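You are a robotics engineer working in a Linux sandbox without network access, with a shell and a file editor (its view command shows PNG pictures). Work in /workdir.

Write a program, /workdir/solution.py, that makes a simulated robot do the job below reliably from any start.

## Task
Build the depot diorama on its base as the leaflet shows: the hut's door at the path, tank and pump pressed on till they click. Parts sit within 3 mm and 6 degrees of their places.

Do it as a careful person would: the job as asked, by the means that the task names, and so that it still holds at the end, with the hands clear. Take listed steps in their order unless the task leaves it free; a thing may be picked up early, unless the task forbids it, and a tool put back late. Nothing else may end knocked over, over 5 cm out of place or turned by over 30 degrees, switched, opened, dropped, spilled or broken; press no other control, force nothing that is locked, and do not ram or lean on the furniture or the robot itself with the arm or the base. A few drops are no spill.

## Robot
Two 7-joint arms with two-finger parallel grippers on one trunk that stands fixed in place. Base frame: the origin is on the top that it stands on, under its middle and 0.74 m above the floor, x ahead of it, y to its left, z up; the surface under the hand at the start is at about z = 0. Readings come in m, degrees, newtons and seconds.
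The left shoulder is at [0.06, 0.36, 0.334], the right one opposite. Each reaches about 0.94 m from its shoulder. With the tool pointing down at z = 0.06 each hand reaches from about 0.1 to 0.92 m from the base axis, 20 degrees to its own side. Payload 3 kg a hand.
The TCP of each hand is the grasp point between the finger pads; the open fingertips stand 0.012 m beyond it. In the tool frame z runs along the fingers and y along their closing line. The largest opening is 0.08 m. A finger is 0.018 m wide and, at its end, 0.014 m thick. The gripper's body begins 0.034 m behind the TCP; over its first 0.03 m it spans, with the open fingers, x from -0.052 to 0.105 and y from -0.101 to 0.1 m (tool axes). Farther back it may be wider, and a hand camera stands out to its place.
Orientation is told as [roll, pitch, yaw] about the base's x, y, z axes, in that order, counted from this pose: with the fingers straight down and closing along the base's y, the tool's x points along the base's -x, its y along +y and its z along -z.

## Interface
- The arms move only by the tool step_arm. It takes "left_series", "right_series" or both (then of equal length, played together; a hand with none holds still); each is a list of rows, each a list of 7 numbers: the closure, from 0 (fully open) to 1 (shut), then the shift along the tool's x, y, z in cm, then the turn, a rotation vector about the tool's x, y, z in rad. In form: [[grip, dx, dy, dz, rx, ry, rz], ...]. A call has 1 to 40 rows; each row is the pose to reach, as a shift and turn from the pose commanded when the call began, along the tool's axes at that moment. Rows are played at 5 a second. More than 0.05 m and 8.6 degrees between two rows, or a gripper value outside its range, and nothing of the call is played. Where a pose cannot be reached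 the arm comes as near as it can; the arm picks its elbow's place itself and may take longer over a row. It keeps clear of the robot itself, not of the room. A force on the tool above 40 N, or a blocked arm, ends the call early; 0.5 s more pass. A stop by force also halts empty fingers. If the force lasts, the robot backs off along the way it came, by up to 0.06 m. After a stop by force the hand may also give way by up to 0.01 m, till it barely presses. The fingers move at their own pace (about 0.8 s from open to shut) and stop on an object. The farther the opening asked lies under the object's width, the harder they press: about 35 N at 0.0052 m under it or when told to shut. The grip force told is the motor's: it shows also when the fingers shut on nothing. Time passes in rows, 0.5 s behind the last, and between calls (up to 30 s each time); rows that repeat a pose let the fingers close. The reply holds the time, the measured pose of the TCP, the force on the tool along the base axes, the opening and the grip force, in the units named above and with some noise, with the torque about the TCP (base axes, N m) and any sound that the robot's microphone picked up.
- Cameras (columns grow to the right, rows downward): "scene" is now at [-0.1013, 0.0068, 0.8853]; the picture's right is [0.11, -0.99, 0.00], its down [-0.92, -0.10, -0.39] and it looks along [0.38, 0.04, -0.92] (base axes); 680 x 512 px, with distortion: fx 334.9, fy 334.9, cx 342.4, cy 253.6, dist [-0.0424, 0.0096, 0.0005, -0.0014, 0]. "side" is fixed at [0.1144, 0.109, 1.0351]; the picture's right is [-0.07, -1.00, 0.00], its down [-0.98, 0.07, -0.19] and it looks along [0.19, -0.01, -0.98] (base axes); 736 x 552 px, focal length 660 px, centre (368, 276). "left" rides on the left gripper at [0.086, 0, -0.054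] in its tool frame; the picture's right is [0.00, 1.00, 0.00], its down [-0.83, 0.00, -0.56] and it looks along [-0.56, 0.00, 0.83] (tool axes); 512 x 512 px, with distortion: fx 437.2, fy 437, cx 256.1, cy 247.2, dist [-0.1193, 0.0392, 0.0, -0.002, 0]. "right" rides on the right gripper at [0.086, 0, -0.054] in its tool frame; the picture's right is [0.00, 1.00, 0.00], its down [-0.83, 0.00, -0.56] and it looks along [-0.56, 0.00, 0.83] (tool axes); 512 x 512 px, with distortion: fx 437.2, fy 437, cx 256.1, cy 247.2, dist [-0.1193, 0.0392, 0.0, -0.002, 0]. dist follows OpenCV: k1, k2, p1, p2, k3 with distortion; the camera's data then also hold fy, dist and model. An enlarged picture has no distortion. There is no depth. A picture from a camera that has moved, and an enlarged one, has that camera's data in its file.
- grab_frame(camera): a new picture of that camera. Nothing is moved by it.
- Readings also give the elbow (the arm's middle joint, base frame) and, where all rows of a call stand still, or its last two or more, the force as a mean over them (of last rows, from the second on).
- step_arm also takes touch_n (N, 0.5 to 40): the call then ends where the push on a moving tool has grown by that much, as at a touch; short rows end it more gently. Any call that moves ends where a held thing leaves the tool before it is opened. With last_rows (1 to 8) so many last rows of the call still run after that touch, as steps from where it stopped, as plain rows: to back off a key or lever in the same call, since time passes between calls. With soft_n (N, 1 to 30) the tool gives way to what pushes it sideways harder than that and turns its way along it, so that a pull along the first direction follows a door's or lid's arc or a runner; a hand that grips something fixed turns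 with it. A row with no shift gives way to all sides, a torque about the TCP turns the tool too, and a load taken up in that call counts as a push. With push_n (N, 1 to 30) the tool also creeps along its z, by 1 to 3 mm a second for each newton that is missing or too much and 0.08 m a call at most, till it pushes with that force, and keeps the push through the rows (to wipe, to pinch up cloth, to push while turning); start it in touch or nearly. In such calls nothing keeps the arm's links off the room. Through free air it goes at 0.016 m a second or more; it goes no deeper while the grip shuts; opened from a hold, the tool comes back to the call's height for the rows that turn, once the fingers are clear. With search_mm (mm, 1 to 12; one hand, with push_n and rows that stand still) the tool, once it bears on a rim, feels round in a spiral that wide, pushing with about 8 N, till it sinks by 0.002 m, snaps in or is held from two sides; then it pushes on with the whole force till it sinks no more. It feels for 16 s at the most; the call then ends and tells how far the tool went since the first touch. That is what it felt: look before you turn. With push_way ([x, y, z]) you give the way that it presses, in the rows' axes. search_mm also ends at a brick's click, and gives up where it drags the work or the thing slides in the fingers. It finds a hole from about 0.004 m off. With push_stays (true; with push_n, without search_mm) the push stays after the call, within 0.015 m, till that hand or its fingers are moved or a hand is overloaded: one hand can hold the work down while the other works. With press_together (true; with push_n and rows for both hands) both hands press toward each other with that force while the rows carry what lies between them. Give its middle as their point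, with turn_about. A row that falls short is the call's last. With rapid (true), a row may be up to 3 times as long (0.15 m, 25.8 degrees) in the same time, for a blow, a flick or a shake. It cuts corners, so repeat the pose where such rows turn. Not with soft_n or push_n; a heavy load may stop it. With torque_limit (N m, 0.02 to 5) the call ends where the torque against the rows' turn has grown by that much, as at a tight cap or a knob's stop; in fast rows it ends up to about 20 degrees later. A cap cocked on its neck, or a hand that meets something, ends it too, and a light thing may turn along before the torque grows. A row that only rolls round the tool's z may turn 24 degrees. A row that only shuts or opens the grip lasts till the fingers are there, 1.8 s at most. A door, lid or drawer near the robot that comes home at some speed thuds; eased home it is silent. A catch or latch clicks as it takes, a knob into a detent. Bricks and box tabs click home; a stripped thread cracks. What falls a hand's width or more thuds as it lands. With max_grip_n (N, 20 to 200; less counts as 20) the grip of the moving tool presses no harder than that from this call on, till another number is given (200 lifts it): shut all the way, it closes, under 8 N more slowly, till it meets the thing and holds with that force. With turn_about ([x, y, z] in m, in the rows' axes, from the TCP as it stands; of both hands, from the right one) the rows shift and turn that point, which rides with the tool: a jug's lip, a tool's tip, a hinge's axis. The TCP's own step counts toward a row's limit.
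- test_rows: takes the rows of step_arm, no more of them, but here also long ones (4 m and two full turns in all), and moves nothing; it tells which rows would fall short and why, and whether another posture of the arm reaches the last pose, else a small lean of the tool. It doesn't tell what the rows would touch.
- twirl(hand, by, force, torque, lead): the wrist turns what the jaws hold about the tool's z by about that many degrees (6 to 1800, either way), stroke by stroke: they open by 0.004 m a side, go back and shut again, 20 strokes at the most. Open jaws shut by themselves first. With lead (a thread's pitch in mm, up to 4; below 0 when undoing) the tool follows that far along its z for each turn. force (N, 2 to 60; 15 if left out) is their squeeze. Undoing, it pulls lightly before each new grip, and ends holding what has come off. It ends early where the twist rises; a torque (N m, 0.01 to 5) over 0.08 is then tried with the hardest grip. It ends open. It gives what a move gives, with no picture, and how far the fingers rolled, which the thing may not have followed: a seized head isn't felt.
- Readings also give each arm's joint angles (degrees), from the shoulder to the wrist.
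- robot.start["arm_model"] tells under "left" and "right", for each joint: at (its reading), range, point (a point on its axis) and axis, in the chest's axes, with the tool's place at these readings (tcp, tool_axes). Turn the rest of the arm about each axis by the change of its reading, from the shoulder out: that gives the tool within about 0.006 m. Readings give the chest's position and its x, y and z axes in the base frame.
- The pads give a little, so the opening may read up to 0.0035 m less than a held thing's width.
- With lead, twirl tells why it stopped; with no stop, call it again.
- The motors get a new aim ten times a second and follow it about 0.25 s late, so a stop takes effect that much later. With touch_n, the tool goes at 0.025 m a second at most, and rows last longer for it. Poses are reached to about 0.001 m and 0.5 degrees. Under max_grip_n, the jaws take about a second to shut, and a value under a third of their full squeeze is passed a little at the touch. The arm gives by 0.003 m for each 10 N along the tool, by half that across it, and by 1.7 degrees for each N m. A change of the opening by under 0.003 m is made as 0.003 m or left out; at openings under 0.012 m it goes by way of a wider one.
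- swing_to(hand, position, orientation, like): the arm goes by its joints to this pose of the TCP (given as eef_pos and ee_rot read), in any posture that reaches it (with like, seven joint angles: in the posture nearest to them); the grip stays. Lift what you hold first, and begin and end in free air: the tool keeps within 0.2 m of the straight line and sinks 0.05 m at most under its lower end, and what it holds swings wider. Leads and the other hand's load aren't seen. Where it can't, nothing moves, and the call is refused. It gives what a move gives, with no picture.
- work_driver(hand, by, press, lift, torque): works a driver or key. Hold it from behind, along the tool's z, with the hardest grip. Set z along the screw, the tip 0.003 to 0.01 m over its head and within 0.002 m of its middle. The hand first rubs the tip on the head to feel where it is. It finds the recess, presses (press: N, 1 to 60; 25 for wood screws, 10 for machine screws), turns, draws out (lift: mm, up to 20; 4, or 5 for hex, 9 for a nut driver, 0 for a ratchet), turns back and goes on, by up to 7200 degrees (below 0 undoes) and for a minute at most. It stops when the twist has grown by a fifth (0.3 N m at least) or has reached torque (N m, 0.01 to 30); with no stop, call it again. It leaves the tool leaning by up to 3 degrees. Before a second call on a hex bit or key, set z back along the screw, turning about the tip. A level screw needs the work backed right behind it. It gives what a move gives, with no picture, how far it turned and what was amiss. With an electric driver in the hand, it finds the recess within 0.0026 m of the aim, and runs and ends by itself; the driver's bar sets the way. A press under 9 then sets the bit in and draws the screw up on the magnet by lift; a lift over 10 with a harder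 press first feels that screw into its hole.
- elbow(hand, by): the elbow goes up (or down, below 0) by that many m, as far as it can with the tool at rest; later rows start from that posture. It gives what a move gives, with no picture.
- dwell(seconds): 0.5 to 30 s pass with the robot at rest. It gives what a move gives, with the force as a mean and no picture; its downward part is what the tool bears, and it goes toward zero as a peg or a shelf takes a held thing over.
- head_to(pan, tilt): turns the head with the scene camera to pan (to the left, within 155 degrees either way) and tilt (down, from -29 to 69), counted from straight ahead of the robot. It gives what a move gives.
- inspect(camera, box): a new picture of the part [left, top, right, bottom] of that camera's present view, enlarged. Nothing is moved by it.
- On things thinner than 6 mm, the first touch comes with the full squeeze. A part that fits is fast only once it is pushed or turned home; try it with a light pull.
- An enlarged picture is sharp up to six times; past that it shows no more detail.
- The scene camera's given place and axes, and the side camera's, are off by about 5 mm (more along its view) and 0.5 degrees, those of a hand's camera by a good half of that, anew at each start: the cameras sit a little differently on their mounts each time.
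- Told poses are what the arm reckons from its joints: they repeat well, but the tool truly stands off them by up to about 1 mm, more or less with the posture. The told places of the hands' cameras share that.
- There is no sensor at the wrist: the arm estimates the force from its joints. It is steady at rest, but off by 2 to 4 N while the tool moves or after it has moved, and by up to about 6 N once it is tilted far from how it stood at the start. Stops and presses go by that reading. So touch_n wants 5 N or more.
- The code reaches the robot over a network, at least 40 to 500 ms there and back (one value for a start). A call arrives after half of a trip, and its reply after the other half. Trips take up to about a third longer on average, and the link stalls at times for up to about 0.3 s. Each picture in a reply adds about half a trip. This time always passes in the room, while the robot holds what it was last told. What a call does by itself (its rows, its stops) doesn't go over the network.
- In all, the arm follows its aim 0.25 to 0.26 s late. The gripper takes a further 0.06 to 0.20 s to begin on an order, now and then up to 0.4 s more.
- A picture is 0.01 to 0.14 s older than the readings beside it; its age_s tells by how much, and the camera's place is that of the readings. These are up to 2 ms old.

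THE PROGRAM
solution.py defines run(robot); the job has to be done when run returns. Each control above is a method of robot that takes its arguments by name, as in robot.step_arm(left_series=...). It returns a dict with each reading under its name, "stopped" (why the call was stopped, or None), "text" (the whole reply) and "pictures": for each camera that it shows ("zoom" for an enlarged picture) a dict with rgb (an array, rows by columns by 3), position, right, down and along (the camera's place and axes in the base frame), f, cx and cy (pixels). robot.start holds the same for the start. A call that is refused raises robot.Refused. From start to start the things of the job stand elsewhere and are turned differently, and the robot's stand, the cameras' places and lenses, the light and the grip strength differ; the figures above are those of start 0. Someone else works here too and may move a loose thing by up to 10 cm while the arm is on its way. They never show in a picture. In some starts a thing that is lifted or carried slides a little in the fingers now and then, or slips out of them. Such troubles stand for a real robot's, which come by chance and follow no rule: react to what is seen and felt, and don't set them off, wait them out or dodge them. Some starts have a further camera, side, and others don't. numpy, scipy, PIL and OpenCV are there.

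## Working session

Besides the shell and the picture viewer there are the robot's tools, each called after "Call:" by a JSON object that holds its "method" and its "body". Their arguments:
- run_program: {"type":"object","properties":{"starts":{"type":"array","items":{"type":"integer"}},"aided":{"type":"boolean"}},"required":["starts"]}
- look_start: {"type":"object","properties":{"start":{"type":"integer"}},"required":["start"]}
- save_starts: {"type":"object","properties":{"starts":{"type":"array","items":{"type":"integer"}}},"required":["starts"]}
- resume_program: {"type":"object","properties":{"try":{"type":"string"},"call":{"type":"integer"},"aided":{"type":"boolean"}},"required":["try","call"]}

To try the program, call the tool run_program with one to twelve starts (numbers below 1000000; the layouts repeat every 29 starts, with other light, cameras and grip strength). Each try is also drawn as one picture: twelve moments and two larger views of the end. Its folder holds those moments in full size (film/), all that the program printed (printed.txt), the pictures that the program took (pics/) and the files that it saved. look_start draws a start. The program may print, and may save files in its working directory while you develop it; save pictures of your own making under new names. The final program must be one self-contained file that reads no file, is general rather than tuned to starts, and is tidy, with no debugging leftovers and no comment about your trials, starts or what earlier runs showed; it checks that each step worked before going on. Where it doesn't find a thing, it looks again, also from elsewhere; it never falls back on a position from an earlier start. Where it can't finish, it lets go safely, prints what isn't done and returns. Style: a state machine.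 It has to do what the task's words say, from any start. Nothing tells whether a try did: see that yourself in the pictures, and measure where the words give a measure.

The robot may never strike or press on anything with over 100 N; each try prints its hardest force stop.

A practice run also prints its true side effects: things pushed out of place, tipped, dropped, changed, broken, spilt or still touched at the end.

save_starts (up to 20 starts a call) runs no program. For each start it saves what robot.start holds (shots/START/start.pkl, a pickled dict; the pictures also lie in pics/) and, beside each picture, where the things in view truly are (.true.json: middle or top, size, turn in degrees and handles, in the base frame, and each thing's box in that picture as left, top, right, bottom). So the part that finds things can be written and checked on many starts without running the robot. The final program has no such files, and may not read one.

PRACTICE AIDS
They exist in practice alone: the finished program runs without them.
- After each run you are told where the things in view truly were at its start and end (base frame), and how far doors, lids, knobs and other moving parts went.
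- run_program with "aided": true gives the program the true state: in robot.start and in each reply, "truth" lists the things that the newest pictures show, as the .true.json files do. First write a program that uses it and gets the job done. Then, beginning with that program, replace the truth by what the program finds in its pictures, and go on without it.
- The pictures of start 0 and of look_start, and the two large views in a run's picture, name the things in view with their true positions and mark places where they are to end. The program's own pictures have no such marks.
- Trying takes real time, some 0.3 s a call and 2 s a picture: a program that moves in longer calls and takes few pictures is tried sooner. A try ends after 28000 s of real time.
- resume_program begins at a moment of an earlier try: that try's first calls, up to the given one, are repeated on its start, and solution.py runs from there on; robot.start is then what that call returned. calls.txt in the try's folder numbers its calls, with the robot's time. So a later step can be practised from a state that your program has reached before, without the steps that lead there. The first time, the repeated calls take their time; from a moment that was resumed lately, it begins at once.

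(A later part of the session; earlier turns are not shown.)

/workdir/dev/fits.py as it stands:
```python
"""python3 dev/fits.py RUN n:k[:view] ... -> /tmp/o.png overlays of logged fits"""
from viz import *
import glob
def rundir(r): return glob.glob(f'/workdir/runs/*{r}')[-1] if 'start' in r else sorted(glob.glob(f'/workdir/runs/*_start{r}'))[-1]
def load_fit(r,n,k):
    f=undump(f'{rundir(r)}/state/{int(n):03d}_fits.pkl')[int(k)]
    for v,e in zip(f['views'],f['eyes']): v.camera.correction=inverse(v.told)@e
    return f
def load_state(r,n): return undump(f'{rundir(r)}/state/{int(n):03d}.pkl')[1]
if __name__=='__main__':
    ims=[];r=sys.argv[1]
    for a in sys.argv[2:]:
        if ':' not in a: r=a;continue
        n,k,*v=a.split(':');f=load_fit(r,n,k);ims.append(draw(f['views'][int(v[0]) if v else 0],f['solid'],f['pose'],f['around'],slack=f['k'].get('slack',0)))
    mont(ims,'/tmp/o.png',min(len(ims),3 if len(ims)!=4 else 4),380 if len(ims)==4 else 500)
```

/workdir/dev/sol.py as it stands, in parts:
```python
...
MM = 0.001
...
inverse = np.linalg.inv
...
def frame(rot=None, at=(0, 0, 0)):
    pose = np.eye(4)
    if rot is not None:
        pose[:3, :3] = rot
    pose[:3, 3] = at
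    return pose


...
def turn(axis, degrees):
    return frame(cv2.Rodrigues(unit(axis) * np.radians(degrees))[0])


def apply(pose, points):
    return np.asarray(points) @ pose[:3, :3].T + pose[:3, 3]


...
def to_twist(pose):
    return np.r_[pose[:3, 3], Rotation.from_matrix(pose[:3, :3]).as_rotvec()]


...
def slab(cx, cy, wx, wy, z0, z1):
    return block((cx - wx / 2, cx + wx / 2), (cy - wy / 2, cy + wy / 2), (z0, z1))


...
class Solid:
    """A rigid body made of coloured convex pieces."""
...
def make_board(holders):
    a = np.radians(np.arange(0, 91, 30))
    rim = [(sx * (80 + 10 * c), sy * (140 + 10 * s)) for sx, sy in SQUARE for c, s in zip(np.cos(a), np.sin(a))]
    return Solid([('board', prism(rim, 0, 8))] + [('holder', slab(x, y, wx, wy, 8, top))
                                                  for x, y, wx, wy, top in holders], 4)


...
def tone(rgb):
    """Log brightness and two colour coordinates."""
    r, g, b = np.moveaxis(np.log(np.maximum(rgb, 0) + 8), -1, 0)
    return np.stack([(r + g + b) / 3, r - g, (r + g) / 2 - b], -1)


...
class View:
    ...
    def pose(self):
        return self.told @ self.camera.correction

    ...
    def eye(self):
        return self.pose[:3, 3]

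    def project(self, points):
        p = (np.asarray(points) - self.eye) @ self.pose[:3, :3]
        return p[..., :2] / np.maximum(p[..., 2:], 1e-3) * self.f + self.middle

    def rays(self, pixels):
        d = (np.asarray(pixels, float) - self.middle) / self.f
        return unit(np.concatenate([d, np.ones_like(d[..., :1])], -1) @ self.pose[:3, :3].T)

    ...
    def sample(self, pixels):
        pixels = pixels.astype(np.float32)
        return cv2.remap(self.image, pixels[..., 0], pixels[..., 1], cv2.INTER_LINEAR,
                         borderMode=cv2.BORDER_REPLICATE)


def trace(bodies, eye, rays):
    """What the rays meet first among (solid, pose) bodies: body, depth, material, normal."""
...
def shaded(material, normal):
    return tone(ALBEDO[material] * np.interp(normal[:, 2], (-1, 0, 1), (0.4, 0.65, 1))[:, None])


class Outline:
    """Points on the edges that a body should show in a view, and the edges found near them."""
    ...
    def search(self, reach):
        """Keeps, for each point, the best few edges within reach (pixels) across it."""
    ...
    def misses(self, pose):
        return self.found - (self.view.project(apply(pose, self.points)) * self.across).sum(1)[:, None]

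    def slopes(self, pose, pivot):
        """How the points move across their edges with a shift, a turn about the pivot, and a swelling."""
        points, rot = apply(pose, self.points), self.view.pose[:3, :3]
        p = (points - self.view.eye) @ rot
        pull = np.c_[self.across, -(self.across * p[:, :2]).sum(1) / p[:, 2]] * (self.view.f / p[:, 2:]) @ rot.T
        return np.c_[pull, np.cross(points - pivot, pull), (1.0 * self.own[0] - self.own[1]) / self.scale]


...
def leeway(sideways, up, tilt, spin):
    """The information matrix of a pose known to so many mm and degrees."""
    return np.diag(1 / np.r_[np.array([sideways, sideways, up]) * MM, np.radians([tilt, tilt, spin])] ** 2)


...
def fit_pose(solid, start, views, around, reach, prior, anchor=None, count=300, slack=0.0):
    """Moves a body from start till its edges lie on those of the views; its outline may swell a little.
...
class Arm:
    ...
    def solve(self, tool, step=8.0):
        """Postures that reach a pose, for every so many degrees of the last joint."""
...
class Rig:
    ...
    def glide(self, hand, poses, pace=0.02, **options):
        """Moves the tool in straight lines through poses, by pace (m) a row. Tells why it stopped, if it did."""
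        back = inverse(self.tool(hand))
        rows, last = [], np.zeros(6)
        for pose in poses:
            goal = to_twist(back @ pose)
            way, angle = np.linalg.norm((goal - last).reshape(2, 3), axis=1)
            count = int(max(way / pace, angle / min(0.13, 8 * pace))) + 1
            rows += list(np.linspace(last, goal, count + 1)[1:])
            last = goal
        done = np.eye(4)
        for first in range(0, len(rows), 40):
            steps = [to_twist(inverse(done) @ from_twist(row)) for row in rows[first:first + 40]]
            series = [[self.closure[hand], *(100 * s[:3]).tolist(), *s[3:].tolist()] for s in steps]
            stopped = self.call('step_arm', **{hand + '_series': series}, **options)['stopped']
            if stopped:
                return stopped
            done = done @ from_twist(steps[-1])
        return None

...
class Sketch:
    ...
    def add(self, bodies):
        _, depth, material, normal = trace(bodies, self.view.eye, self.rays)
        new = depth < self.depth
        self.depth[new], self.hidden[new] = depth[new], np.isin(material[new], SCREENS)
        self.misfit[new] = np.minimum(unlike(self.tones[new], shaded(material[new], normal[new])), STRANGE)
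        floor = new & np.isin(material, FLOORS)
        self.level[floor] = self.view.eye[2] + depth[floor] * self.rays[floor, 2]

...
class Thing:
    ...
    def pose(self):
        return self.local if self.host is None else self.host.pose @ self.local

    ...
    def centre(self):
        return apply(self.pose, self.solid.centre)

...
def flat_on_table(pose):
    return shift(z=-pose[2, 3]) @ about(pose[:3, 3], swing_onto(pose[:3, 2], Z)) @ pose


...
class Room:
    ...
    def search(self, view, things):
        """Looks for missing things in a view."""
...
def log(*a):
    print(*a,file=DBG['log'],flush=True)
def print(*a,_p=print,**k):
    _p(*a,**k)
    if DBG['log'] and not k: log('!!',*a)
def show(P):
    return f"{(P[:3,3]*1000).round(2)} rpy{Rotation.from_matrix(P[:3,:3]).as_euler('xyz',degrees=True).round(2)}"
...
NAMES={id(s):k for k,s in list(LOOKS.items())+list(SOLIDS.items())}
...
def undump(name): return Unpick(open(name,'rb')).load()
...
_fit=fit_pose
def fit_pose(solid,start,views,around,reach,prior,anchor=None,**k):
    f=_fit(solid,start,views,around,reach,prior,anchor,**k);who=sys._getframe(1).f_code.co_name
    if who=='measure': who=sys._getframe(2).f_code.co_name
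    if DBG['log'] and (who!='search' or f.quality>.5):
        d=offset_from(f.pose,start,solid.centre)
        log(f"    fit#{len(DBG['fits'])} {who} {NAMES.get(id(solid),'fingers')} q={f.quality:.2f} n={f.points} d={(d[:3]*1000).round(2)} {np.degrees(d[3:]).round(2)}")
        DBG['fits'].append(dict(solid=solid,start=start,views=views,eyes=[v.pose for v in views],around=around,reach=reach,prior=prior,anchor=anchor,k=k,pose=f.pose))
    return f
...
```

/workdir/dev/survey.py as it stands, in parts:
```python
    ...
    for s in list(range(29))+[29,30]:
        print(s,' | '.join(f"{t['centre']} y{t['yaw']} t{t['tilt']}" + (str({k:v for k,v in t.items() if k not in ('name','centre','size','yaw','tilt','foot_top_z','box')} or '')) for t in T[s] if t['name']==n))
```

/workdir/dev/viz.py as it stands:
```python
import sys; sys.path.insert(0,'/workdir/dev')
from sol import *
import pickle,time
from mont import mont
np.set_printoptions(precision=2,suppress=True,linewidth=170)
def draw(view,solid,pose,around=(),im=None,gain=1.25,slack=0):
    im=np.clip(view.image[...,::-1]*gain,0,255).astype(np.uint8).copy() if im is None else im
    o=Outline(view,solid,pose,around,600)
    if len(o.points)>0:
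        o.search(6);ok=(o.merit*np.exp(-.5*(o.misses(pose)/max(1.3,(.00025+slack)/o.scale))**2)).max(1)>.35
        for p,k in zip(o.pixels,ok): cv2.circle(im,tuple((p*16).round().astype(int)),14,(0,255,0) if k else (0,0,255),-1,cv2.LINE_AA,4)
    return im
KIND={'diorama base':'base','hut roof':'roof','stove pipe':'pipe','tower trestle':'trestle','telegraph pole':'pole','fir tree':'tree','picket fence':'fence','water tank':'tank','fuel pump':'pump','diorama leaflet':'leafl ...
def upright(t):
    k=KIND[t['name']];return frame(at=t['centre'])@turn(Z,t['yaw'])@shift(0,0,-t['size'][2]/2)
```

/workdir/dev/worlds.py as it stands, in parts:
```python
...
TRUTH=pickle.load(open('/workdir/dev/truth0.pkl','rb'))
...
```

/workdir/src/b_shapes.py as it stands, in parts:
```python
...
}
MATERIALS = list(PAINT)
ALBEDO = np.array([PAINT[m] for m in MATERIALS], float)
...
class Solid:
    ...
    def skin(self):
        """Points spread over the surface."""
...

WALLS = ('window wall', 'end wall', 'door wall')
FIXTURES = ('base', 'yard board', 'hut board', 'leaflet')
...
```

```bash
cd /workdir
for s in 5 7; do python3 dev/lg.py $s; done
```

```text
[4] t=49 LOCATE: l0.5/7/8 sf0.9  [0.2 -0.2 0.6] 
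[14] t=108 LOCATE: l0.5/1/0 ![17]the end wall did not come up. ![19]the end wall is not where it was seen. l0.7/0/0 sf-0.3  [0.4 -0.2 0.9] 
[31] t=197 LOCATE: l2.2/15/15 S sf0.3  [0.3 -0. 0.2] 
[41] t=246 LOCATE: l0.7/1/0 sf0.4  [0.1 0.3 0.4] 
[51] t=290 LOCATE: l1.8/30/30 sf0.2  [0.7 0.7 0.2] 
[61] t=335 LOCATE: r3.7/23/60 sf-2.3  [0.6 -0.7 0.8] unfelt
[71] t=389 LOCATE: r2.2/7/7 sf-0.6  [0.5 -0.8 0.2] 
[81] t=444 LOCATE: r0.7/7/7 sf-0.0  [0.3 0.1 0.6] 
[91] t=489 LOCATE: r13.5/17/38 ![94]the pump did not come up. ![96]the pump is not where it was seen. r10.4/16/38 ![101]the fingers did not close on the pump. r10.7/15/45 OFFER[108] l3.6/64/37 sf-1.2  [0.1 -2.2 0.2] 
[118] t=660 LOCATE: l7.0/0/0 sf1.5  [0.6 0.9 0.5] unfelt
[128] t=716 LOCATE: l0.5/0/0 sf0.3  [0.1 0.1 0.4] 
[138] t=767 LOCATE: l3.0/22/23 sf0.1  [0.4 0.2 0.4] 
[148] t=815 LOCATE: l3.2/30/30 sf-1.0  [0.3 0.3 0.4] 
[158] t=861 INSPECT:
[160] t=892 INSPECT:
[161] t=892 FINISH: ![161]!! The diorama is built.

[4] t=38 LOCATE: r0.4/1/0 sf1.6  [0.3 0.1 0.2] unfelt
[14] t=88 LOCATE: r2.5/23/22 sf-0.3  [0.2 -0.3 0.6] 
[24] t=133 LOCATE: r0.3/0/0 sf0.2  [0.3 0.2 0.5] 
[34] t=166 LOCATE: r0.5/0/0 S sf25.8 ![41]the door wall is not in its seat. sf-1.0  [0.4 -0.3 0.4] 
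[49] t=234 LOCATE: r4.8/30/30 ![52]the fingers did not get round the roof: None. l5.1/53/52 sf1.6  [0.3 0.2 0.3] unfelt
[64] t=293 LOCATE: ![64]the pipe is not where it was seen. ![66]the pipe is not where it was seen. r4.5/20/60 sf-0.6  [0.2 0.1 0.5] 
[78] t=367 LOCATE: r0.2/0/0 sf-0.1  [0.2 -0.9 0.2] 
[88] t=409 LOCATE: l0.3/3/0 ![90]the tank is gone from its place. l0.5/1/0 ![94]the tank has been moved. r0.2/0/0 sf-0.3  [0.5 0.1 0.5] 
[106] t=497 LOCATE: l4.1/9/54 OFFER[111] r2.3/58/15 sf-0.3  [0.6 -0.2 0.1] 
[121] t=576 LOCATE: r1.9/0/0 sf0.2  [0.9 -0.6 0.5] 
[131] t=614 LOCATE: r0.1/0/0 ![133]the pole has been moved. l0.1/1/0 ![137]the pole has been moved. r0.4/0/0 sf-0.3  [0. 0.1 0.3] 
[149] t=676 LOCATE: r3.0/22/22 sf0.3  [0.6 0.7 0.2] 
[159] t=715 LOCATE: r2.6/23/22 sf-0.2  [0.2 -0. 0.4] 
[169] t=751 INSPECT:
[171] t=774 INSPECT:
[172] t=774 FINISH: ![172]!! The diorama is built.
```

```bash
cd /workdir && f() { python3 dev/lg.py "$@" | grep -v "swing_to [lr] [^s]*$" | sed 's/ T\[[^]]*\]//; s/step_arm //' | cut -c1-150; }; f 5 17 19 21 94 96 101 | grep -v "review \(base\|.* board\|leaflet\)\|inspect"; f 7 40 52 64 66 90 94 133 137| grep -v "review \(base\|leaflet\)\|inspect"
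```

```text
[17] GRASP end wall call=55 t=116 cpu=38
 56 l [313.04 621.77 94.94] F[-0.1 1.3 1.3] o17.0 rows3 
 57 {'touch_n': 7} l [312.84 622.07 52.74] F[1.2 -0.7 0.5] o17.0 rows9 
 58 l [312.84 621.97 52.64] F[1.1 -0.7 0.4] o5.1 rows3 
 59 {'touch_n': 25} l [312.84 621.57 87.44] F[1.9 1.5 -2.4] o0.0 rows7 stopped in row 7 (left hand): the held thing left the tool 
!! Could not grip it and lift it: the end wall did not come up.
[19] LOCATE end wall call=60 t=126 cpu=38
 fit#8 search end wall q=0.71 n=79 d=[1.3 0.76 0.01] [-0.04 -0.22 -3.76]
 fit#9 search end wall q=0.64 n=95 d=[-0.09 3.44 0.49] [-0.13 0.27 -13.69]
 fit#10 search end wall q=0.79 n=94 d=[-1.78 0.9 -3.23] [-0.22 -0.45 -3.8]
 fit#11 search end wall q=0.81 n=82 d=[-2.54 2.88 -2.16] [-0.11 -0.25 -13.63]
 fit#13 review end wall q=0.00 n=0 d=[0. 0. 0.] [0. 0. 0.]
 fit#14 review door wall q=0.86 n=194 d=[0.32 -1.41 0.09] [0.16 -0.02 0.07]
!! Could not see the part and the base from near by: the end wall is not where it was seen.
[21] LOCATE end wall call=69 t=139 cpu=41
 fit#8 search end wall q=0.69 n=76 d=[-2.36 -1.97 -2.51] [0.08 -0.22 6.4]
 fit#9 search end wall q=0.58 n=66 d=[-0.26 -1.55 -3.22] [-0.36 -0.07 -1.49]
 fit#11 review end wall q=0.78 n=158 d=[9.05 -5.92 -0.61] [-0.24 -0.39 -0.51]
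 fit#12 review door wall q=0.74 n=187 d=[0.99 -0.14 -0.51] [-0.11 -0.33 -0.06]
 fit#13 review roof q=0.95 n=121 d=[0.95 3.73 1.83] [-0.18 -0.65 0.]
[94] GRASP pump call=276 t=500 cpu=71
 277 r [279.7 160.29 68.93] F[-1. -0.2 0.5] o49.0 rows3 
 278 {'touch_n': 7} r [279.2 148.39 29.23] F[-1.1 -0.8 0.8] o49.0 rows9 
 279 r [279.7 150.39 31.73] F[-1.3 2.2 6.4] o16.6 rows3 
 280 {'touch_n': 25} r [279.1 148.29 40.13] F[-0.3 0. -1.5] o0.0 rows8 stopped in row 3 (right hand): the held thing left the tool 
!! Could not grip it and lift it: the pump did not come up.
[96] LOCATE pump call=281 t=510 cpu=71
 fit#6 search pump q=0.74 n=53 d=[-0.15 -1.51 0.62] [0.34 -0.71 -12.3]
 fit#7 search pump q=0.76 n=54 d=[-0.63 -1.64 0.67] [1.28 -1.65 -2.64]
 fit#8 search pump q=0.52 n=41 d=[-1.58 -0.59 7.27] [-0.87 3.13 4.03]
 fit#11 search yard board q=0.54 n=603 d=[-3.2 -4.69 -0.32] [-0.01 -0.03 -3.47]
!! Could not see the part and the base from near by: the pump is not where it was seen.
[101] GRASP pump call=308 t=560 cpu=82
 309 r [284.73 159.52 68.09] F[-0.7 -0.8 -1.2] o38.1 rows3 
 310 {'touch_n': 7} r [282.83 148.62 29.09] F[-1.6 -1. 0.5] o38.1 rows9 
 311 r [283.63 152.22 37.48] F[-2.1 -0.2 1.5] o0.0 rows3 stopped in row 3 (right hand): the held thing left the tool 
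 312 r [283.63 152.22 37.38] F[-2.3 0.1 -0.2] o38.1 rows2 
!! Could not grip it and lift it: the fingers did not close on the pump.
[40] INSERT door wall call=121 t=190 cpu=41
 122 {'touch_n': 6} r [388.51 80.18 115.41] F[0.6 -1.8 0.3] o5.0 rows7 stopped in row 7 (right hand): touch 
 123 {'push_n': 12, 'search_mm': 2} r [393.84 79.88 104.95] F[-1. -0.1 0.] o5.0 rows5 stopped in row 5 (right hand): it sank and bears again, or is he
 124 {'touch_n': 10} r [395.04 79.78 102.45] F[-0.7 1.5 -2.3] o5.0 rows13 stopped in row 4 (right hand): touch 
 125 {'push_n': 12} r [396.94 80.18 98.45] F[1.4 -2.4 12.1] o5.0 rows5 
 126 r [396.84 80.08 98.55] F[2.6 -1.3 5.9] o5.0 rows1 
 shortfall 25.8
[52] GRASP roof call=153 t=241 cpu=44
 154 r [205.93 386.8 95.58] F[-1.2 0.7 -1.] o34.1 rows3 
 155 {'touch_n': 7} r [187.93 386. 63.98] F[-0.2 1.1 -1.5] o34.1 rows9 
!! Could not grip it and lift it: the fingers did not get round the roof: None.
[64] LOCATE call=190 t=293 cpu=46
 fit#0 review tree q=0.81 n=169 d=[-0.79 3.05 0.56] [0.01 -0.13 4.09]
 fit#1 review pipe q=0.33 n=44 d=[-15.27 19.87 0.6] [0.28 -0.43 71.89]
!! Could not see the part and the base from near by: the pipe is not where it was seen.
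[66] LOCATE pipe call=194 t=300 cpu=47
 fit#1 review yard board q=0.79 n=270 d=[-2.7 0.5 0.6] [0.02 -0.08 -0.13]
 fit#2 review hut board q=0.76 n=285 d=[-1.28 -2.43 2.61] [0.24 -0.02 0.01]
 fit#5 review yard board q=0.74 n=338 d=[-3.41 0.08 0.19] [-0.04 -0.31 -0.26]
 fit#6 search pipe q=0.78 n=17 d=[-0.03 1.23 0.36] [0.25 -0.18 3.53]
 fit#7 search pipe q=0.73 n=17 d=[0.02 1.05 0.01] [-0.11 -0. 1.13]
 fit#8 review tree q=0.76 n=136 d=[1.65 0.37 -0.48] [-0.16 0.08 1.27]
 fit#9 review pipe q=0.00 n=0 d=[0. 0. 0.] [0. 0. 0.]
!! Could not see the part and the base from near by: the pipe is not where it was seen.
[90] REACH tank call=271 t=409 cpu=59
 272 l [331.93 458.72 548.01] F[1.8 1.8 0.7] o57.6 rows2 
 fit#0 review yard board q=0.67 n=313 d=[-6.92 -0.84 2.06] [-0.01 -0.12 0.34]
 fit#1 review tank q=0.36 n=435 d=[8.35 -1.53 0.05] [-1.95 -3.16 -1.07]
 fit#2 search tank q=0.60 n=450 d=[1.31 0.41 -0.88] [0.08 -0.26 -1.35]
 fit#3 search tank q=0.54 n=376 d=[5.6 -1.03 -1.64] [-0.55 -6.28 -8.53]
!! Could not go to the part and check that it is still there: the tank is gone from its place.
[94] REACH tank call=292 t=438 cpu=64
 293 l [332.07 458.67 547.34] F[1.6 1.3 0.9] o57.6 rows2 
 fit#0 review yard board q=0.79 n=169 d=[-7.7 1.39 -0.29] [-0.04 -0.02 0.15]
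 fit#1 review tank q=0.66 n=456 d=[6.99 -2.23 -0.25] [-0.73 0.42 14.79]
 fit#2 review pump q=0.68 n=155 d=[6.62 -2.09 -0.96] [-2.56 -1.47 2.85]
!! Could not go to the part and check that it is still there: the tank has been moved.
[133] REACH pole call=409 t=614 cpu=85
 410 r [224.54 82.33 166.83] F[-0.2 -0.2 -1.2] o18.7 rows2 
 fit#1 review yard board q=0.44 n=243 d=[6.82 0.22 0.59] [0.03 -0.03 0.04]
 fit#2 review pole q=0.52 n=304 d=[8.01 -1.29 0.88] [1.41 -0.17 -1.]
 fit#3 search fence q=0.55 n=186 d=[-4.56 0.46 -0.05] [-0.23 0.51 9.69]
!! Could not go to the part and check that it is still there: the pole has been moved.
[137] REACH pole call=412 t=618 cpu=87
 413 l [332.18 458.63 548.22] F[0.9 0.8 1.5] o19.2 rows2 
 fit#0 review yard board q=0.72 n=493 d=[8.16 -1.02 0.58] [0.04 -0.05 0.08]
 fit#1 review pole q=0.29 n=330 d=[-7.49 -5.43 -0.18] [-1.55 0.9 -5.81]
 fit#2 search pole q=0.65 n=290 d=[-0.02 0.39 0.23] [0.04 -0.09 0.79]
 fit#3 search pole q=0.65 n=292 d=[-0.03 -1.01 0.21] [0.04 -0.06 -4.09]
!! Could not go to the part and check that it is still there: the pole has been moved.
```

```bash
cd /workdir && cat > dev/f.sh <<'EOF'
python3 /workdir/dev/lg.py "$@" | grep -v "swing_to [lr] [^s]*$" | sed 's/ T\[[^]]*\]//; s/step_arm //; s/ rows[0-9]*//; s/ in row [0-9]* ([a-z]* hand)//' | cut -c1-${W:-150}
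EOF
chmod +x dev/f.sh; grep "^  155 " runs/018_start7/log.txt | cut -c100-500; dev/f.sh 7 39 44| grep -v inspect; rm -f /tmp/o.png; python3 dev/fits.py 7 90:0 94:0 137:0 90:2 137:2 5 19:13
```

```text
 0.17]  
[39] AIM door wall call=116 t=185 cpu=40
 fit#0 fitted door wall q=0.63 n=171 d=[-0.02 0.15 -0.22] [0.11 0.17 -0.06]
 fit#1 fitted door wall q=0.63 n=174 d=[-0.51 0.14 -1.13] [0.1 -0.08 -0.07]
 fit#2 fitted door wall q=0.64 n=171 d=[4.73 0.59 -2.06] [0.31 -2.31 -0.13]
 fit#3 fitted door wall q=0.60 n=176 d=[-4.48 -0.21 -0.57] [-0.14 2.62 -0.11]
 fit#4 fitted door wall q=0.62 n=175 d=[-0.51 0.23 3.69] [-0.1 2.99 -0.13]
 fit#5 fitted door wall q=0.60 n=167 d=[1.64 0.45 -2.08] [0.49 -3.05 -0.2]
 fit#6 fitted door wall q=0.61 n=183 d=[-3.01 -0.01 0.43] [-0.18 4.7 -0.16]
 fit#7 follow base q=0.79 n=363 d=[0.02 0.24 -0.17] [0.19 -0.15 -0.04]
 118 r [391.57 80.12 121.63] F[0.7 0.6 -1.3] o5.0 
 fit#8 fitted door wall q=0.47 n=342 d=[-0.11 0.03 0.05] [0.16 0.17 -0.01]
 fit#9 fitted door wall q=0.47 n=344 d=[0.15 0.03 0.6] [0.15 0.37 -0.01]
 fit#10 fitted door wall q=0.47 n=355 d=[4.75 0.39 -0.03] [0.45 -3.67 -0.03]
 fit#11 fitted door wall q=0.60 n=375 d=[-3.98 -0.35 -3.41] [-0.4 1.26 -0.21]
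 fit#12 fitted door wall q=0.61 n=376 d=[1.55 0.05 1.73] [-0.39 0.99 -0.22]
 fit#13 fitted door wall q=0.46 n=330 d=[2.08 0.28 -0.37] [0.53 -3.74 -0.14]
 fit#14 fitted door wall q=0.61 n=388 d=[-0.25 -0.21 1.48] [-0.53 1.42 -0.15]
 fit#15 fitted door wall q=0.45 n=355 d=[-0.7 0.04 6.64] [-0.23 3.42 -0.18]
 fit#16 fitted door wall q=0.49 n=413 d=[4.91 0.26 -0.4] [0.36 -8.25 -0.04]
 fit#17 fitted door wall q=0.61 n=379 d=[-3.24 -0.44 2.75] [-1.21 11.18 -0.12]
 fit#18 fitted door wall q=0.42 n=316 d=[5.21 0.36 -1.53] [0.79 -10. -0.08]
 fit#19 fitted door wall q=0.51 n=436 d=[-4.73 -0.54 -0.54] [-0.57 3.45 -0.21]
 fit#20 fitted door wall q=0.42 n=314 d=[7.71 0.83 8.09] [0.9 -12.15 -0.47]
 fit#21 fitted door wall q=0.49 n=487 d=[-10.79 -0.87 -6.47] [-0.83 15.95 0.39]
 fit#22 follow base q=0.77 n=634 d=[-0.48 0.28 -0.04] [0.03 -0.11 0.06]
 121 r [388.11 80.08 118.91] F[-0.2 -1.6 -2.] o5.0 
[44] AIM door wall call=133 t=216 cpu=42
 fit#0 fitted door wall q=0.73 n=200 d=[0.06 0.41 0.22] [0.11 0.11 0.39]
 fit#1 fitted door wall q=0.71 n=167 d=[-1.45 0.31 1.99] [0.01 1.47 0.3]
 fit#2 fitted door wall q=0.71 n=169 d=[-7.2 -0.16 2.96] [0. 1.5 0.29]
 fit#3 fitted door wall q=0.73 n=179 d=[4.16 0.79 1.2] [0.07 1.08 0.32]
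 fit#4 fitted door wall q=0.75 n=205 d=[0.15 0.43 6.77] [0.06 1.48 0.33]
 fit#5 fitted door wall q=0.75 n=243 d=[-3.8 0.11 3.39] [-0.56 8.73 0.32]
 fit#6 fitted door wall q=0.70 n=206 d=[0.43 0.5 3.27] [0.59 -4.08 0.2]
 fit#7 follow base q=0.86 n=313 d=[-0.07 -0.73 0.21] [-0.13 0.33 -0.]
 135 r [388.79 79.19 122.75] F[-0.4 -0.6 -1.2] o5.0 
 fit#8 fitted door wall q=0.76 n=465 d=[-1.03 -0.14 0.17] [0.1 0.73 -0.22]
 fit#9 fitted door wall q=0.76 n=468 d=[-1.84 -0.11 2.74] [0.07 0.84 -0.2]
 fit#10 fitted door wall q=0.74 n=403 d=[-7.67 -0.57 3.97] [0.02 0.86 -0.22]
 fit#11 fitted door wall q=0.75 n=471 d=[2.67 0.26 3.24] [0.37 -1.93 -0.15]
 fit#12 fitted door wall q=0.76 n=467 d=[-0.35 -0.05 7.72] [0.09 0.68 -0.2]
 fit#13 fitted door wall q=0.73 n=464 d=[-6.01 -0.38 6.07] [-0.05 4.08 -0.07]
 fit#14 fitted door wall q=0.75 n=442 d=[1.29 0.09 4.65] [0.6 -7.09 -0.23]
 fit#15 follow base q=0.82 n=557 d=[0.15 0.1 -0.27] [-0.02 0.04 0.]
 138 r [390.17 79.53 116.57] F[-1. 0.3 -1.8] o5.0 
 139 r [389.17 79.63 116.58] F[0.4 -1.6 -2.6] o5.0 
 140 r [389.87 80.13 117.97] F[-1.6 -0.9 -0.5] o5.0 
```

View /tmp/o.png

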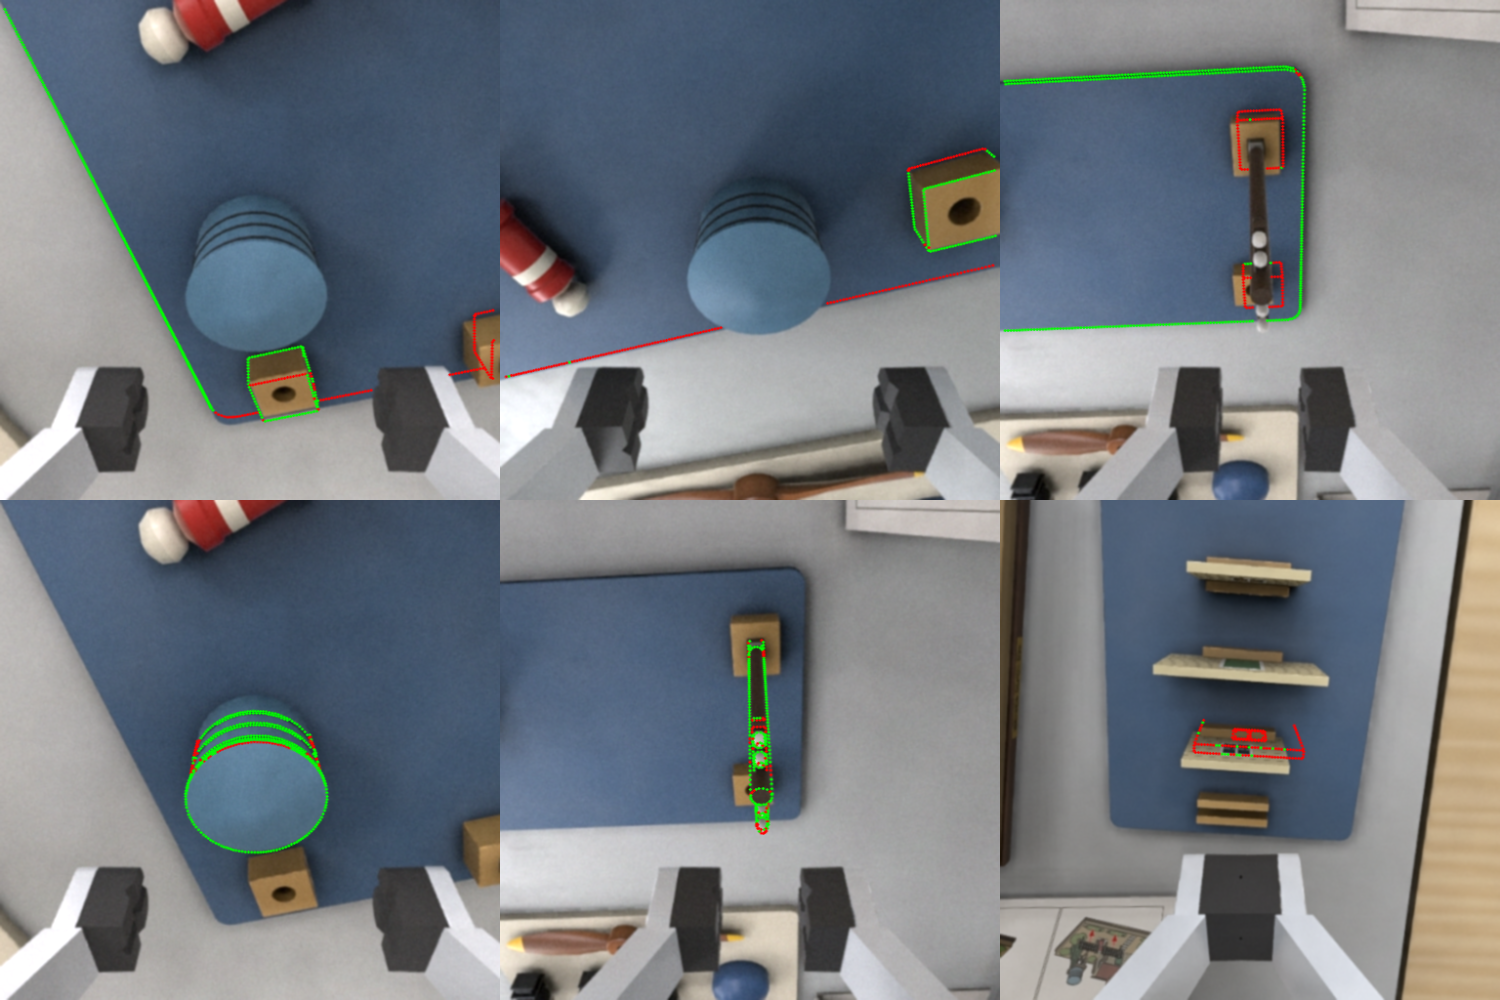

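```bash
cd /workdir && cat > dev/tmp.py <<'EOF'
from worlds import *
for s in range(29):
    T=TRUTH[s];out=f'{s}:'
    for bn,names in (('yard parts board',('telegraph pole','picket fence','fir tree','stove pipe')),('hut parts board',('window wall','door wall'))):
        for b in [t for t in T if t['name']==bn]:
            B=frame(at=b['centre'])@turn(Z,b['yaw']);out+=f" {bn[0]}{b['size'][:2]}"
            for t in T:
                if t['name'] in names and t['tilt']==0 and abs(t['foot_top_z'][0]-.008)<.001: out+=f" {t['name'][-4:]}{(apply(inverse(B),t['centre'])[:2]*1000).round().astype(int).tolist()}"
    if len(out)>4: print(out.replace(', ',','))
EOF
python3 dev/tmp.py; sed -n '/^def make_board/,/^def /p;/^HOLDERS/,/^PALM/p;/^LOOKS/,$p' src/b_shapes.py; sed -n '/^def colour_gain/,/^class /p' src/f_search.py
```

```text
0: y[0.18,0.3] pole[-52,122] tree[85,99] ence[-38,-122] ence[-38,-62]
1: h[0.18,0.3] wall[-1,22] wall[0,125]
2: h[0.18,0.3] wall[0,22] wall[1,126]
5: y[0.18,0.3] pole[-52,122] ence[-39,-122] ence[-39,-62]
9: y[0.18,0.3] pole[-53,121] ence[-37,-122] ence[-38,-62]
10: h[0.18,0.3] wall[0,22] wall[0,125]
11: y[0.18,0.3] pole[-52,122] tree[73,122] ence[-38,-122] ence[-38,-62] h[0.18,0.3] wall[0,22] wall[-1,126]
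13: y[0.18,0.3] pole[-52,122] ence[-39,-122] ence[-39,-61]
17: y[0.18,0.3] pole[-51,122] ence[-39,-122] ence[-38,-62]
18: y[0.18,0.3] pole[-53,122] ence[-38,-122] ence[-38,-62] h[0.18,0.3] wall[0,22] wall[-1,125]
19: y[0.18,0.3] pole[-51,122] ence[-39,-122] ence[-39,-63]
24: h[0.18,0.3] wall[0,22] wall[1,126]
28: h[0.18,0.3] wall[0,22] wall[-1,126]
def make_board(holders):
    a = np.radians(np.arange(0, 91, 30))
    rim = [(sx * (80 + 10 * c), sy * (140 + 10 * s)) for sx, sy in SQUARE for c, s in zip(np.cos(a), np.sin(a))]
    return Solid([('board', prism(rim, 0, 8))] + [('holder', slab(x, y, wx, wy, 8, top))
                                                  for x, y, wx, wy, top in holders], 4)


def make_leaflet():
HOLDERS = {'hut board': (('window wall', 0, 125), ('end wall', 0, 73), ('door wall', 0, 21), ('end wall', 0, -31)),
           'yard board': (('pole', -55, 125), ('fence', -39, -61), ('fence', -39, -121))}
SOLIDS = {
    'base': make_base(), 'window wall': make_wall(94, (-22, 22)), 'door wall': make_wall(94, ()),
    'end wall': make_wall(62, (0,)), 'roof': make_roof(), 'pipe': make_pipe(),
    'trestle': make_trestle(), 'tank': make_tank(), 'pump': make_pump(), 'tree': make_tree(),
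    'pole': make_pole(), 'fence': make_fence(), 'leaflet': make_leaflet(),
    'hut board': make_board([(0, y + s, 52, 6, 22) for _, _, y in HOLDERS['hut board'] for s in (-6, 6)]),
    'yard board': make_board([(-55, 125, 28, 24, 24), (49, 123, 26, 26, 24), (49, -121, 26, 26, 24),
                              (-39, -61, 76, 16, 22), (-39, -121, 76, 16, 22)]),
}
PALM = Solid([('robot', block((-21, 21), (-101, 101), (-112, -35)))])
LOOKS = {**SOLIDS, 'leaflet': Solid(SOLIDS['leaflet'].pieces[2:4] + [('paper', block((-92, 168), (-96, -95), (0, 1)))]),
         **{board: Solid(SOLIDS[board].pieces + [(material, points + (x, y, BOARD_TOP)) for kind, x, y in holders
                                                 for material, points in SOLIDS[kind].pieces])
            for board, holders in HOLDERS.items()}}
def colour_gain(view, bodies):
    """The gain that gives the floors in a view their true colours, or None if it shows too little of them."""
    pixels = lattice((8, 8), view.size - 8, view.size[0] / 28).reshape(-1, 2)
    body, _, material, normal = trace(bodies + view.screens, view.eye, view.rays(pixels))
    floor = (body >= 0) & np.isin(material, FLOORS[:3]) & (normal[:, 2] > 0.9)
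    columns, rows = pixels[floor].astype(int).T
    gains = np.log(ALBEDO[material[floor]] / (cv2.blur(view.rgb, (5, 5))[rows, columns] + 0.5))
    level = gains.mean(1, keepdims=True)
    likely = (np.abs(gains - level).max(1) < 0.2) & (np.abs(level[:, 0]) < 1)
    gains, spread = gains[likely], ((gains - level) / 0.04 + level / 0.35)[likely]
    alike = np.linalg.norm(spread[:, None] - spread, axis=-1) < 1
    if len(gains) < 25 or alike.sum(1).max() < 25:
        return None
    return np.exp(np.median(gains[alike[alike.sum(1).argmax()]], axis=0))


def resting_turns(kind):
    """For each way that a thing can rest, the orientations to try; and the degrees between them."""
    if kind == 'leaflet':
        return [[turn(Z, -90 + yaw) for yaw in (0, -10, 10, -20, 20, -30, 30)]], 10
    step = 10 if kind in FIXTURES else 15
    upright = [turn(Z, yaw) for yaw in (range(0, 360 // FOLDS[kind], step) if FOLDS[kind] else [0])]
    return [upright] + [[turn(Z, yaw) @ turn(*lie) for yaw in range(0, 360, step)] for lie in LIES.get(kind, ())], step


def set_on(solid, rotation, place, level):
    """The pose of a body so turned, with its centre over a place and its lowest point on a level."""
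    centre = apply(rotation, solid.centre)
    return shift(*(place[:2] - centre[:2]), level - apply(rotation, solid.outer)[:, 2].min()) @ rotation


class Sketch:
```

```bash
cd /workdir && grep -n "^COLOURS\|^ALBEDO\|^MATERIALS\|^FLOORS" -A7 src/b_shapes.py | head -14 | cut -c1-170; cat > dev/t_alb.py <<'EOF'
from fits import *
import random
random.seed(0)
files=[f for r in sorted(glob.glob('/workdir/runs/01[678]_*')) for f in glob.glob(r+'/state/*_fits.pkl')];random.shuffle(files)
D=[]
for fn in files[:330]:
    fs=undump(fn);seen=set()
    for f in fs:
        k=NAMES.get(id(f['solid']));v=f['views'][0]
        if k is None or k in seen or v.camera.name=='scene': continue
        seen.add(k);v.camera.correction=inverse(v.told)@f['eyes'][0]
        o=Outline(v,f['solid'],f['pose'],f['around'],200)
        if len(o.points)<40: continue
        o.search(4);geo=(np.abs(o.misses(f['pose']))<1.5)&(o.merit>.02)
        if geo.any(1).mean()<.75: continue
        px=v.project(apply(f['pose'],f['solid'].skin[::len(f['solid'].skin)//250+1]));px=px[np.all((px>5)&(px<v.size-6),1)]
        if len(px)<5: continue
        B=[(f['solid'],f['pose'])]+f['around']+v.screens
        b,_,m,n=trace(B,v.eye,v.rays(px));ok=b==0
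        for d in ((2,0),(-2,0),(0,2),(0,-2)): b2,_,m2,n2=trace(B,v.eye,v.rays(px+d));ok&=(b2==0)&(m2==m)&((n*n2).sum(1)>.6)
        if ok.any(): D.append(np.c_[m[ok],n[ok,2],v.sample(px[ok][None])[0],np.full(ok.sum(),int(fn.split('start')[1].split('/')[0]))])
D=np.vstack(D);np.save('/tmp/alb.npy',D)
names=list(MATERIALS) if 'MATERIALS' in globals() else list(COLOURS)
for i in np.unique(D[:,0]).astype(int):
    out=f'{names[i]:8s}{ALBEDO[i].astype(int).tolist()}'
    for lo,hi in ((.6,1.1),(-.3,.6)):
        d=D[(D[:,0]==i)&(D[:,1]>lo)&(D[:,1]<=hi)]
        if len(d)>15: r=tone(d[:,2:5])-shaded(d[:,0].astype(int),np.c_[d[:,:2],d[:,1]]);out+=f" | {'top' if lo>0 else 'side'} {np.median(r,0).round(2)}±{(1.48*np.median(np.abs(r-np.median(r,0)),0)).round(2)}"
    print(out.replace('  ',' ').replace('0.','.'))
EOF
python3 dev/t_alb.py
```

```text
16:MATERIALS = list(PAINT)
17:ALBEDO = np.array([PAINT[m] for m in MATERIALS], float)
18-FILM = 0.02
19-
20-
21-def block(x, y, z):
22-    return np.array(list(itertools.product(x, y, z)), float)
23-
24-
ground [123, 103, 75] | top [-.09 -.01 -.01]±[.18 .02 .05] | side [-.  -.  .01]±[.17 .01 .03]
grass  [72, 89, 51] | top [-.06 .01 -.04]±[.18 .03 .08]
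stone  [130, 126, 120] | top [-.16 .  .02]±[.22 .01 .02]
post  [66, 53, 42] | top [-.13 -.04 -.05]±[.28 .04 .07] | side [-.13 .01 .1 ]±[.31 .04 .07]
plinth [56, 44, 36] | top [-.48 .01 .07]±[.28 .05 .12] | side [ .04 -.  -.01]±[.24 .05 .06]
hole  [28, 20, 14] | top [-.33 .1  .07]±[.39 .06 .12]
steel  [118, 114, 110] | top [ .03 -.02 -.05]±[.23 .01 .01] | side [ .04 .  -.01]±[.24 .03 .05]
board  [57, 71, 89] | top [-.01 -.  -. ]±[.15 .02 .03] | side [-.38 -.02 .01]±[.26 .04 .05]
holder [112, 90, 60] | top [-.02 -.  .01]±[.33 .02 .06] | side [-.32 .  .03]±[.26 .03 .07]
wall  [168, 157, 128] | top [-.24 .  .01]±[.23 .01 .02] | side [-.04 .01 .05]±[.24 .01 .04]
frame  [175, 172, 168]
glass  [30, 36, 42] | side [.2 .06 .1 ]±[.26 .18 .2 ]
door  [42, 68, 45] | side [.01 .08 .01]±[.13 .07 .04]
tile  [104, 51, 42] | top [-.09 -.  -.01]±[.22 .05 .06]
gable  [130, 117, 94] | side [ .06 -.01 .06]±[.06 .02 .01]
brick  [119, 81, 62] | top [-.2 -.02 -.03]±[.2 .03 .03] | side [-.21 .03 .06]±[.22 .03 .06]
iron  [36, 36, 38] | top [-.05 .  .01]±[.27 .02 .02] | side [-.07 .01 .04]±[.34 .02 .04]
timber [74, 60, 50] | top [-.17 -.01 .01]±[.16 .03 .07] | side [.08 .02 .11]±[.19 .04 .09]
tank  [72, 98, 119] | top [-.02 .  .01]±[.17 .02 .01] | side [ .12 -.03 -.01]±[.31 .02 .02]
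hoop  [32, 35, 38] | side [.37 .03 .02]±[.14 .03 .02]
red   [128, 42, 38] | top [-.07 -.13 -.07]±[.25 .15 .11] | side [-.02 .  .02]±[.28 .26 .17]
cream  [168, 158, 142] | top [-.02 -.02 -.03]±[.23 .02 .02] | side [ .09 -.01 -.02]±[.29 .02 .02]
picket [160, 156, 149] | top [-.13 .  . ]±[.3 .01 .02] | side [.03 .01 .01]±[.29 .01 .02]
fir   [44, 66, 42] | top [-.36 .02 .03]±[.15 .04 .06] | side [-.13 .03 .04]±[.21 .06 .06]
bark  [62, 51, 42] | top [-.2 -.05 -.08]±[.22 .03 .04] | side [-.02 .02 .03]±[.17 .04 .08]
foot  [110, 106, 98] | top [-.32 -.  -.01]±[.14 .01 .01] | side [-.03 .01 .04]±[.21 .02 .05]
paper  [185, 180, 175] | side [.03 .01 . ]±[.21 .01 .01]
figure [92, 78, 56] | side [-.02 -.01 -.01]±[.18 .04 .07]
```

```bash
cd /workdir && cat > dev/t_hold.py <<'EOF'
from fits import *
bare=make_board([]);H=[(-52,122,28,24,24),(49,123,26,26,24),(49,-121,26,26,24),(-38.3,-62,76,16,22),(-38.3,-122,76,16,22)]
R=[[] for _ in H];cnt=0
for fn in [f for r in sorted(glob.glob('/workdir/runs/01[678]_*')) for f in sorted(glob.glob(r+'/state/*_fits.pkl'))]:
    for f in undump(fn):
        v=f['views'][0]
        if NAMES.get(id(f['solid']))!='yard board' or v.camera.name=='scene' or v.eye[2]>.42: continue
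        v.camera.correction=inverse(v.told)@f['eyes'][0];blocks=[(Solid([('holder',slab(x,y,a,b,8,t))]),f['pose']) for x,y,a,b,t in H]
        g=fit_pose(bare,f['pose'],[v],f['around']+blocks,.012,leeway(8,.3,.1,3),flat_on_table(f['pose']))
        if g.quality<.7 or np.sqrt(np.diag(np.linalg.inv(g.information+leeway(8,.3,.1,3))))[:2].max()>.0006: continue
        for i,(x,y,a,b,t) in enumerate(H):
            S=blocks[i][0];h=fit_pose(S,g.pose,[v],f['around']+[(bare,g.pose)],.008,leeway(4,.7,.1,.2),slack=.0004)
            if h.quality>.55 and h.points>60:
                o=Outline(v,S,h.pose,f['around']+[(bare,g.pose)],300);o.search(int(.003/o.scale)+2);m=o.misses(h.pose);k=(o.merit*np.exp(-.5*(m*o.scale/.002)**2)).argmax(1);m=m[np.arange(len(m)),k];w=o.merit[np.arange(len(m)),k]
                sl=o.slopes(h.pose,np.zeros(3))[:,:3]@h.pose[:3,:3];sg=np.sign(o.points-S.centre)*(np.abs(np.abs(o.points-S.centre)-(S.high-S.centre))<1e-5)
                A=np.c_[sl[:,:2],sl[:,:2]*sg[:,:2]/2,sl[:,2]*(sg[:,2]>0)]*MM
                sol=np.linalg.solve((A.T*w)@A+np.eye(5),A.T@(w*m));c=apply(inverse(g.pose)@h.pose,S.centre)/MM
                R[i].append(np.r_[c[:2],a,b,t+c[2]-S.centre[2]/MM]+sol)
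for r in R: r=np.array(r);print(len(r),np.median(r,0),r.std(0))
EOF
python3 dev/t_hold.py
```

```text
47 [-52.13 122.03  29.81  25.97  23.97] [0.43 0.4  0.21 0.19 0.46]
21 [ 48.06 116.    25.84  25.93  22.5 ] [0.39 0.85 0.2  0.26 0.47]
76 [  52.08 -121.97   25.93   25.96   22.18] [0.38 0.31 0.15 0.2  0.52]
93 [-38.   -61.96  75.85  16.04  19.77] [0.44 0.55 0.37 0.33 0.87]
78 [ -38.02 -122.05   75.85   15.9    19.83] [0.45 0.4  0.33 0.32 0.98]
```

```bash
cd /workdir && sed -n 1,15p src/b_shapes.py; cat > dev/tmp.py <<'EOF'
from fits import *
import sol
_O=sol.Outline
class O2(_O):
    def __init__(s,view,solid,pose,around,count): super().__init__(view,solid,pose,around,count);print(len(s.points),show(pose),np.abs(pose[:3,:3]@pose[:3,:3].T-np.eye(3)).max())
sol.Outline=O2
for a in (('5',19,13),('7',66,9)):
    f=load_fit(*a);g=sol._fit(f['solid'],f['start'],f['views'],f['around'],f['reach'],f['prior'],f['anchor'],**f['k']);print(g.quality,f['reach'],np.diag(f['prior'])**-.5*1000)
EOF
python3 dev/tmp.py
```

```text
# ------------------------------------------------------ solid models (in mm)

# Colour of a face that looks up, on a scale where the bare table is 128 grey.
PAINT = {
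    'table': (128, 128, 128), 'ground': (123, 103, 75), 'grass': (72, 89, 51),
    'stone': (130, 126, 120), 'post': (66, 53, 42), 'plinth': (56, 44, 36),
    'hole': (28, 20, 14), 'steel': (118, 114, 110), 'board': (57, 71, 89),
    'holder': (112, 90, 60), 'wall': (168, 157, 128), 'frame': (175, 172, 168),
    'glass': (30, 36, 42), 'door': (42, 68, 45), 'tile': (104, 51, 42),
    'gable': (130, 117, 94), 'brick': (119, 81, 62), 'iron': (36, 36, 38),
    'timber': (74, 60, 50), 'tank': (72, 98, 119), 'hoop': (32, 35, 38),
    'red': (128, 42, 38), 'cream': (168, 158, 142), 'picket': (160, 156, 149),
    'fir': (44, 66, 42), 'bark': (62, 51, 42), 'foot': (110, 106, 98),
    'paper': (185, 180, 175), 'figure': (92, 78, 56), 'rubber': (44, 44, 45), 'robot': (150, 150, 152),
}
157 [407.31 621.69   7.27] rpy[ 0.14  0.06 86.38] 8.881784197001252e-16
0 [416.56 614.21   7.9 ] rpy[-0.19  0.11 86.07] 1.887379141862766e-15
0.0 0.030639295182043412 [ 20.43  20.43   0.86  13.96  13.96 540.47]
59 [91.22 11.32  5.02] rpy[  1.79  84.56 -89.69] 8.881784197001252e-16
32 [67.11  5.3   5.03] rpy[  2.18  84.55 -86.47] 1.1102230246251565e-15
0 [60.43 11.11  5.15] rpy[  2.47  84.72 -86.6 ] 1.3322676295501878e-15
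0.0 0.024600551501953435 [ 16.4   16.4    1.5   69.81  69.81 840.09]
```

```bash
cd /workdir && cat > dev/t_slide.py <<'EOF'
from fits import *
import re
for r in sys.argv[1:]:
    L=open(rundir(r)+'/log.txt').read();S=re.findall(r'^\[(\d+)\] (\w+)',L,re.M);out=r+':'
    for n,st in S:
        if st in('CARRY','AIM','OFFER'):
            a,b=load_state(r,n),load_state(r,int(n)+1)
            if a.crew.loads[a.hand] and b.crew.loads[a.hand]:
                d=to_twist(b.crew.loads[a.hand][1]@inverse(a.in_hand))
                if np.linalg.norm(d[:3])>.0015 or abs(d[4])>.035: out+=f" [{n}]{st[0]} {a.part.kind[:5]} {d[0]*1000:.1f},{d[2]*1000:.1f},{np.degrees(d[4]):.0f}°;"
    print(out)
EOF
python3 dev/t_slide.py 3 0 1 5 7 11 12 13 14
```

```text
3: [58]C pipe -1.8,1.5,6°;
0: [38]C door  2.3,-6.3,-1°; [39]A door  -0.7,1.6,0°; [60]C pipe 0.1,-0.0,-2°; [65]C pipe -0.3,-0.2,2°; [95]C pump 0.1,0.7,-3°; [152]A fence 1.4,1.3,-0°;
1: [60]C pipe -0.4,-0.2,3°; [61]A pipe -0.5,0.1,3°; [118]A pole 3.1,-2.8,-1°;
5: [65]C pipe 0.7,1.2,2°; [76]A trest 0.5,0.3,-3°;
7: [39]A door  2.4,3.6,-1°; [58]C roof -0.0,1.3,-15°; [72]C pipe -0.1,0.5,5°; [73]A pipe -0.7,0.8,-3°; [110]C pump 0.4,2.1,0°;
11: [62]A pipe -0.6,0.6,2°; [81]C tank -0.1,-0.3,-2°; [91]C pump 0.3,0.9,2°;
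12: [112]C tree -2.6,5.8,62°; [113]A tree -0.2,-0.4,4°; [130]C tree 1.2,1.3,14°; [131]A tree -2.2,-0.2,-13°;
13: [18]C end w -3.6,8.2,-0°; [28]C end w -1.8,8.9,-0°; [32]C end w -1.0,3.6,-15°; [33]A end w 0.3,0.6,-5°; [37]C end w -0.7,-3.0,18°; [38]A end w -1.0,-1.4,5°; [77]C pipe -1.0,-0.8,4°; [78]A pipe -4.5,2.9,2°; [104]A trest -0.1,1.7,0°;
14: [62]C pipe -0.1,0.3,-4°; [150]C fence -3.0,5.9,-5°; [151]A fence -0.3,1.7,-5°;
```

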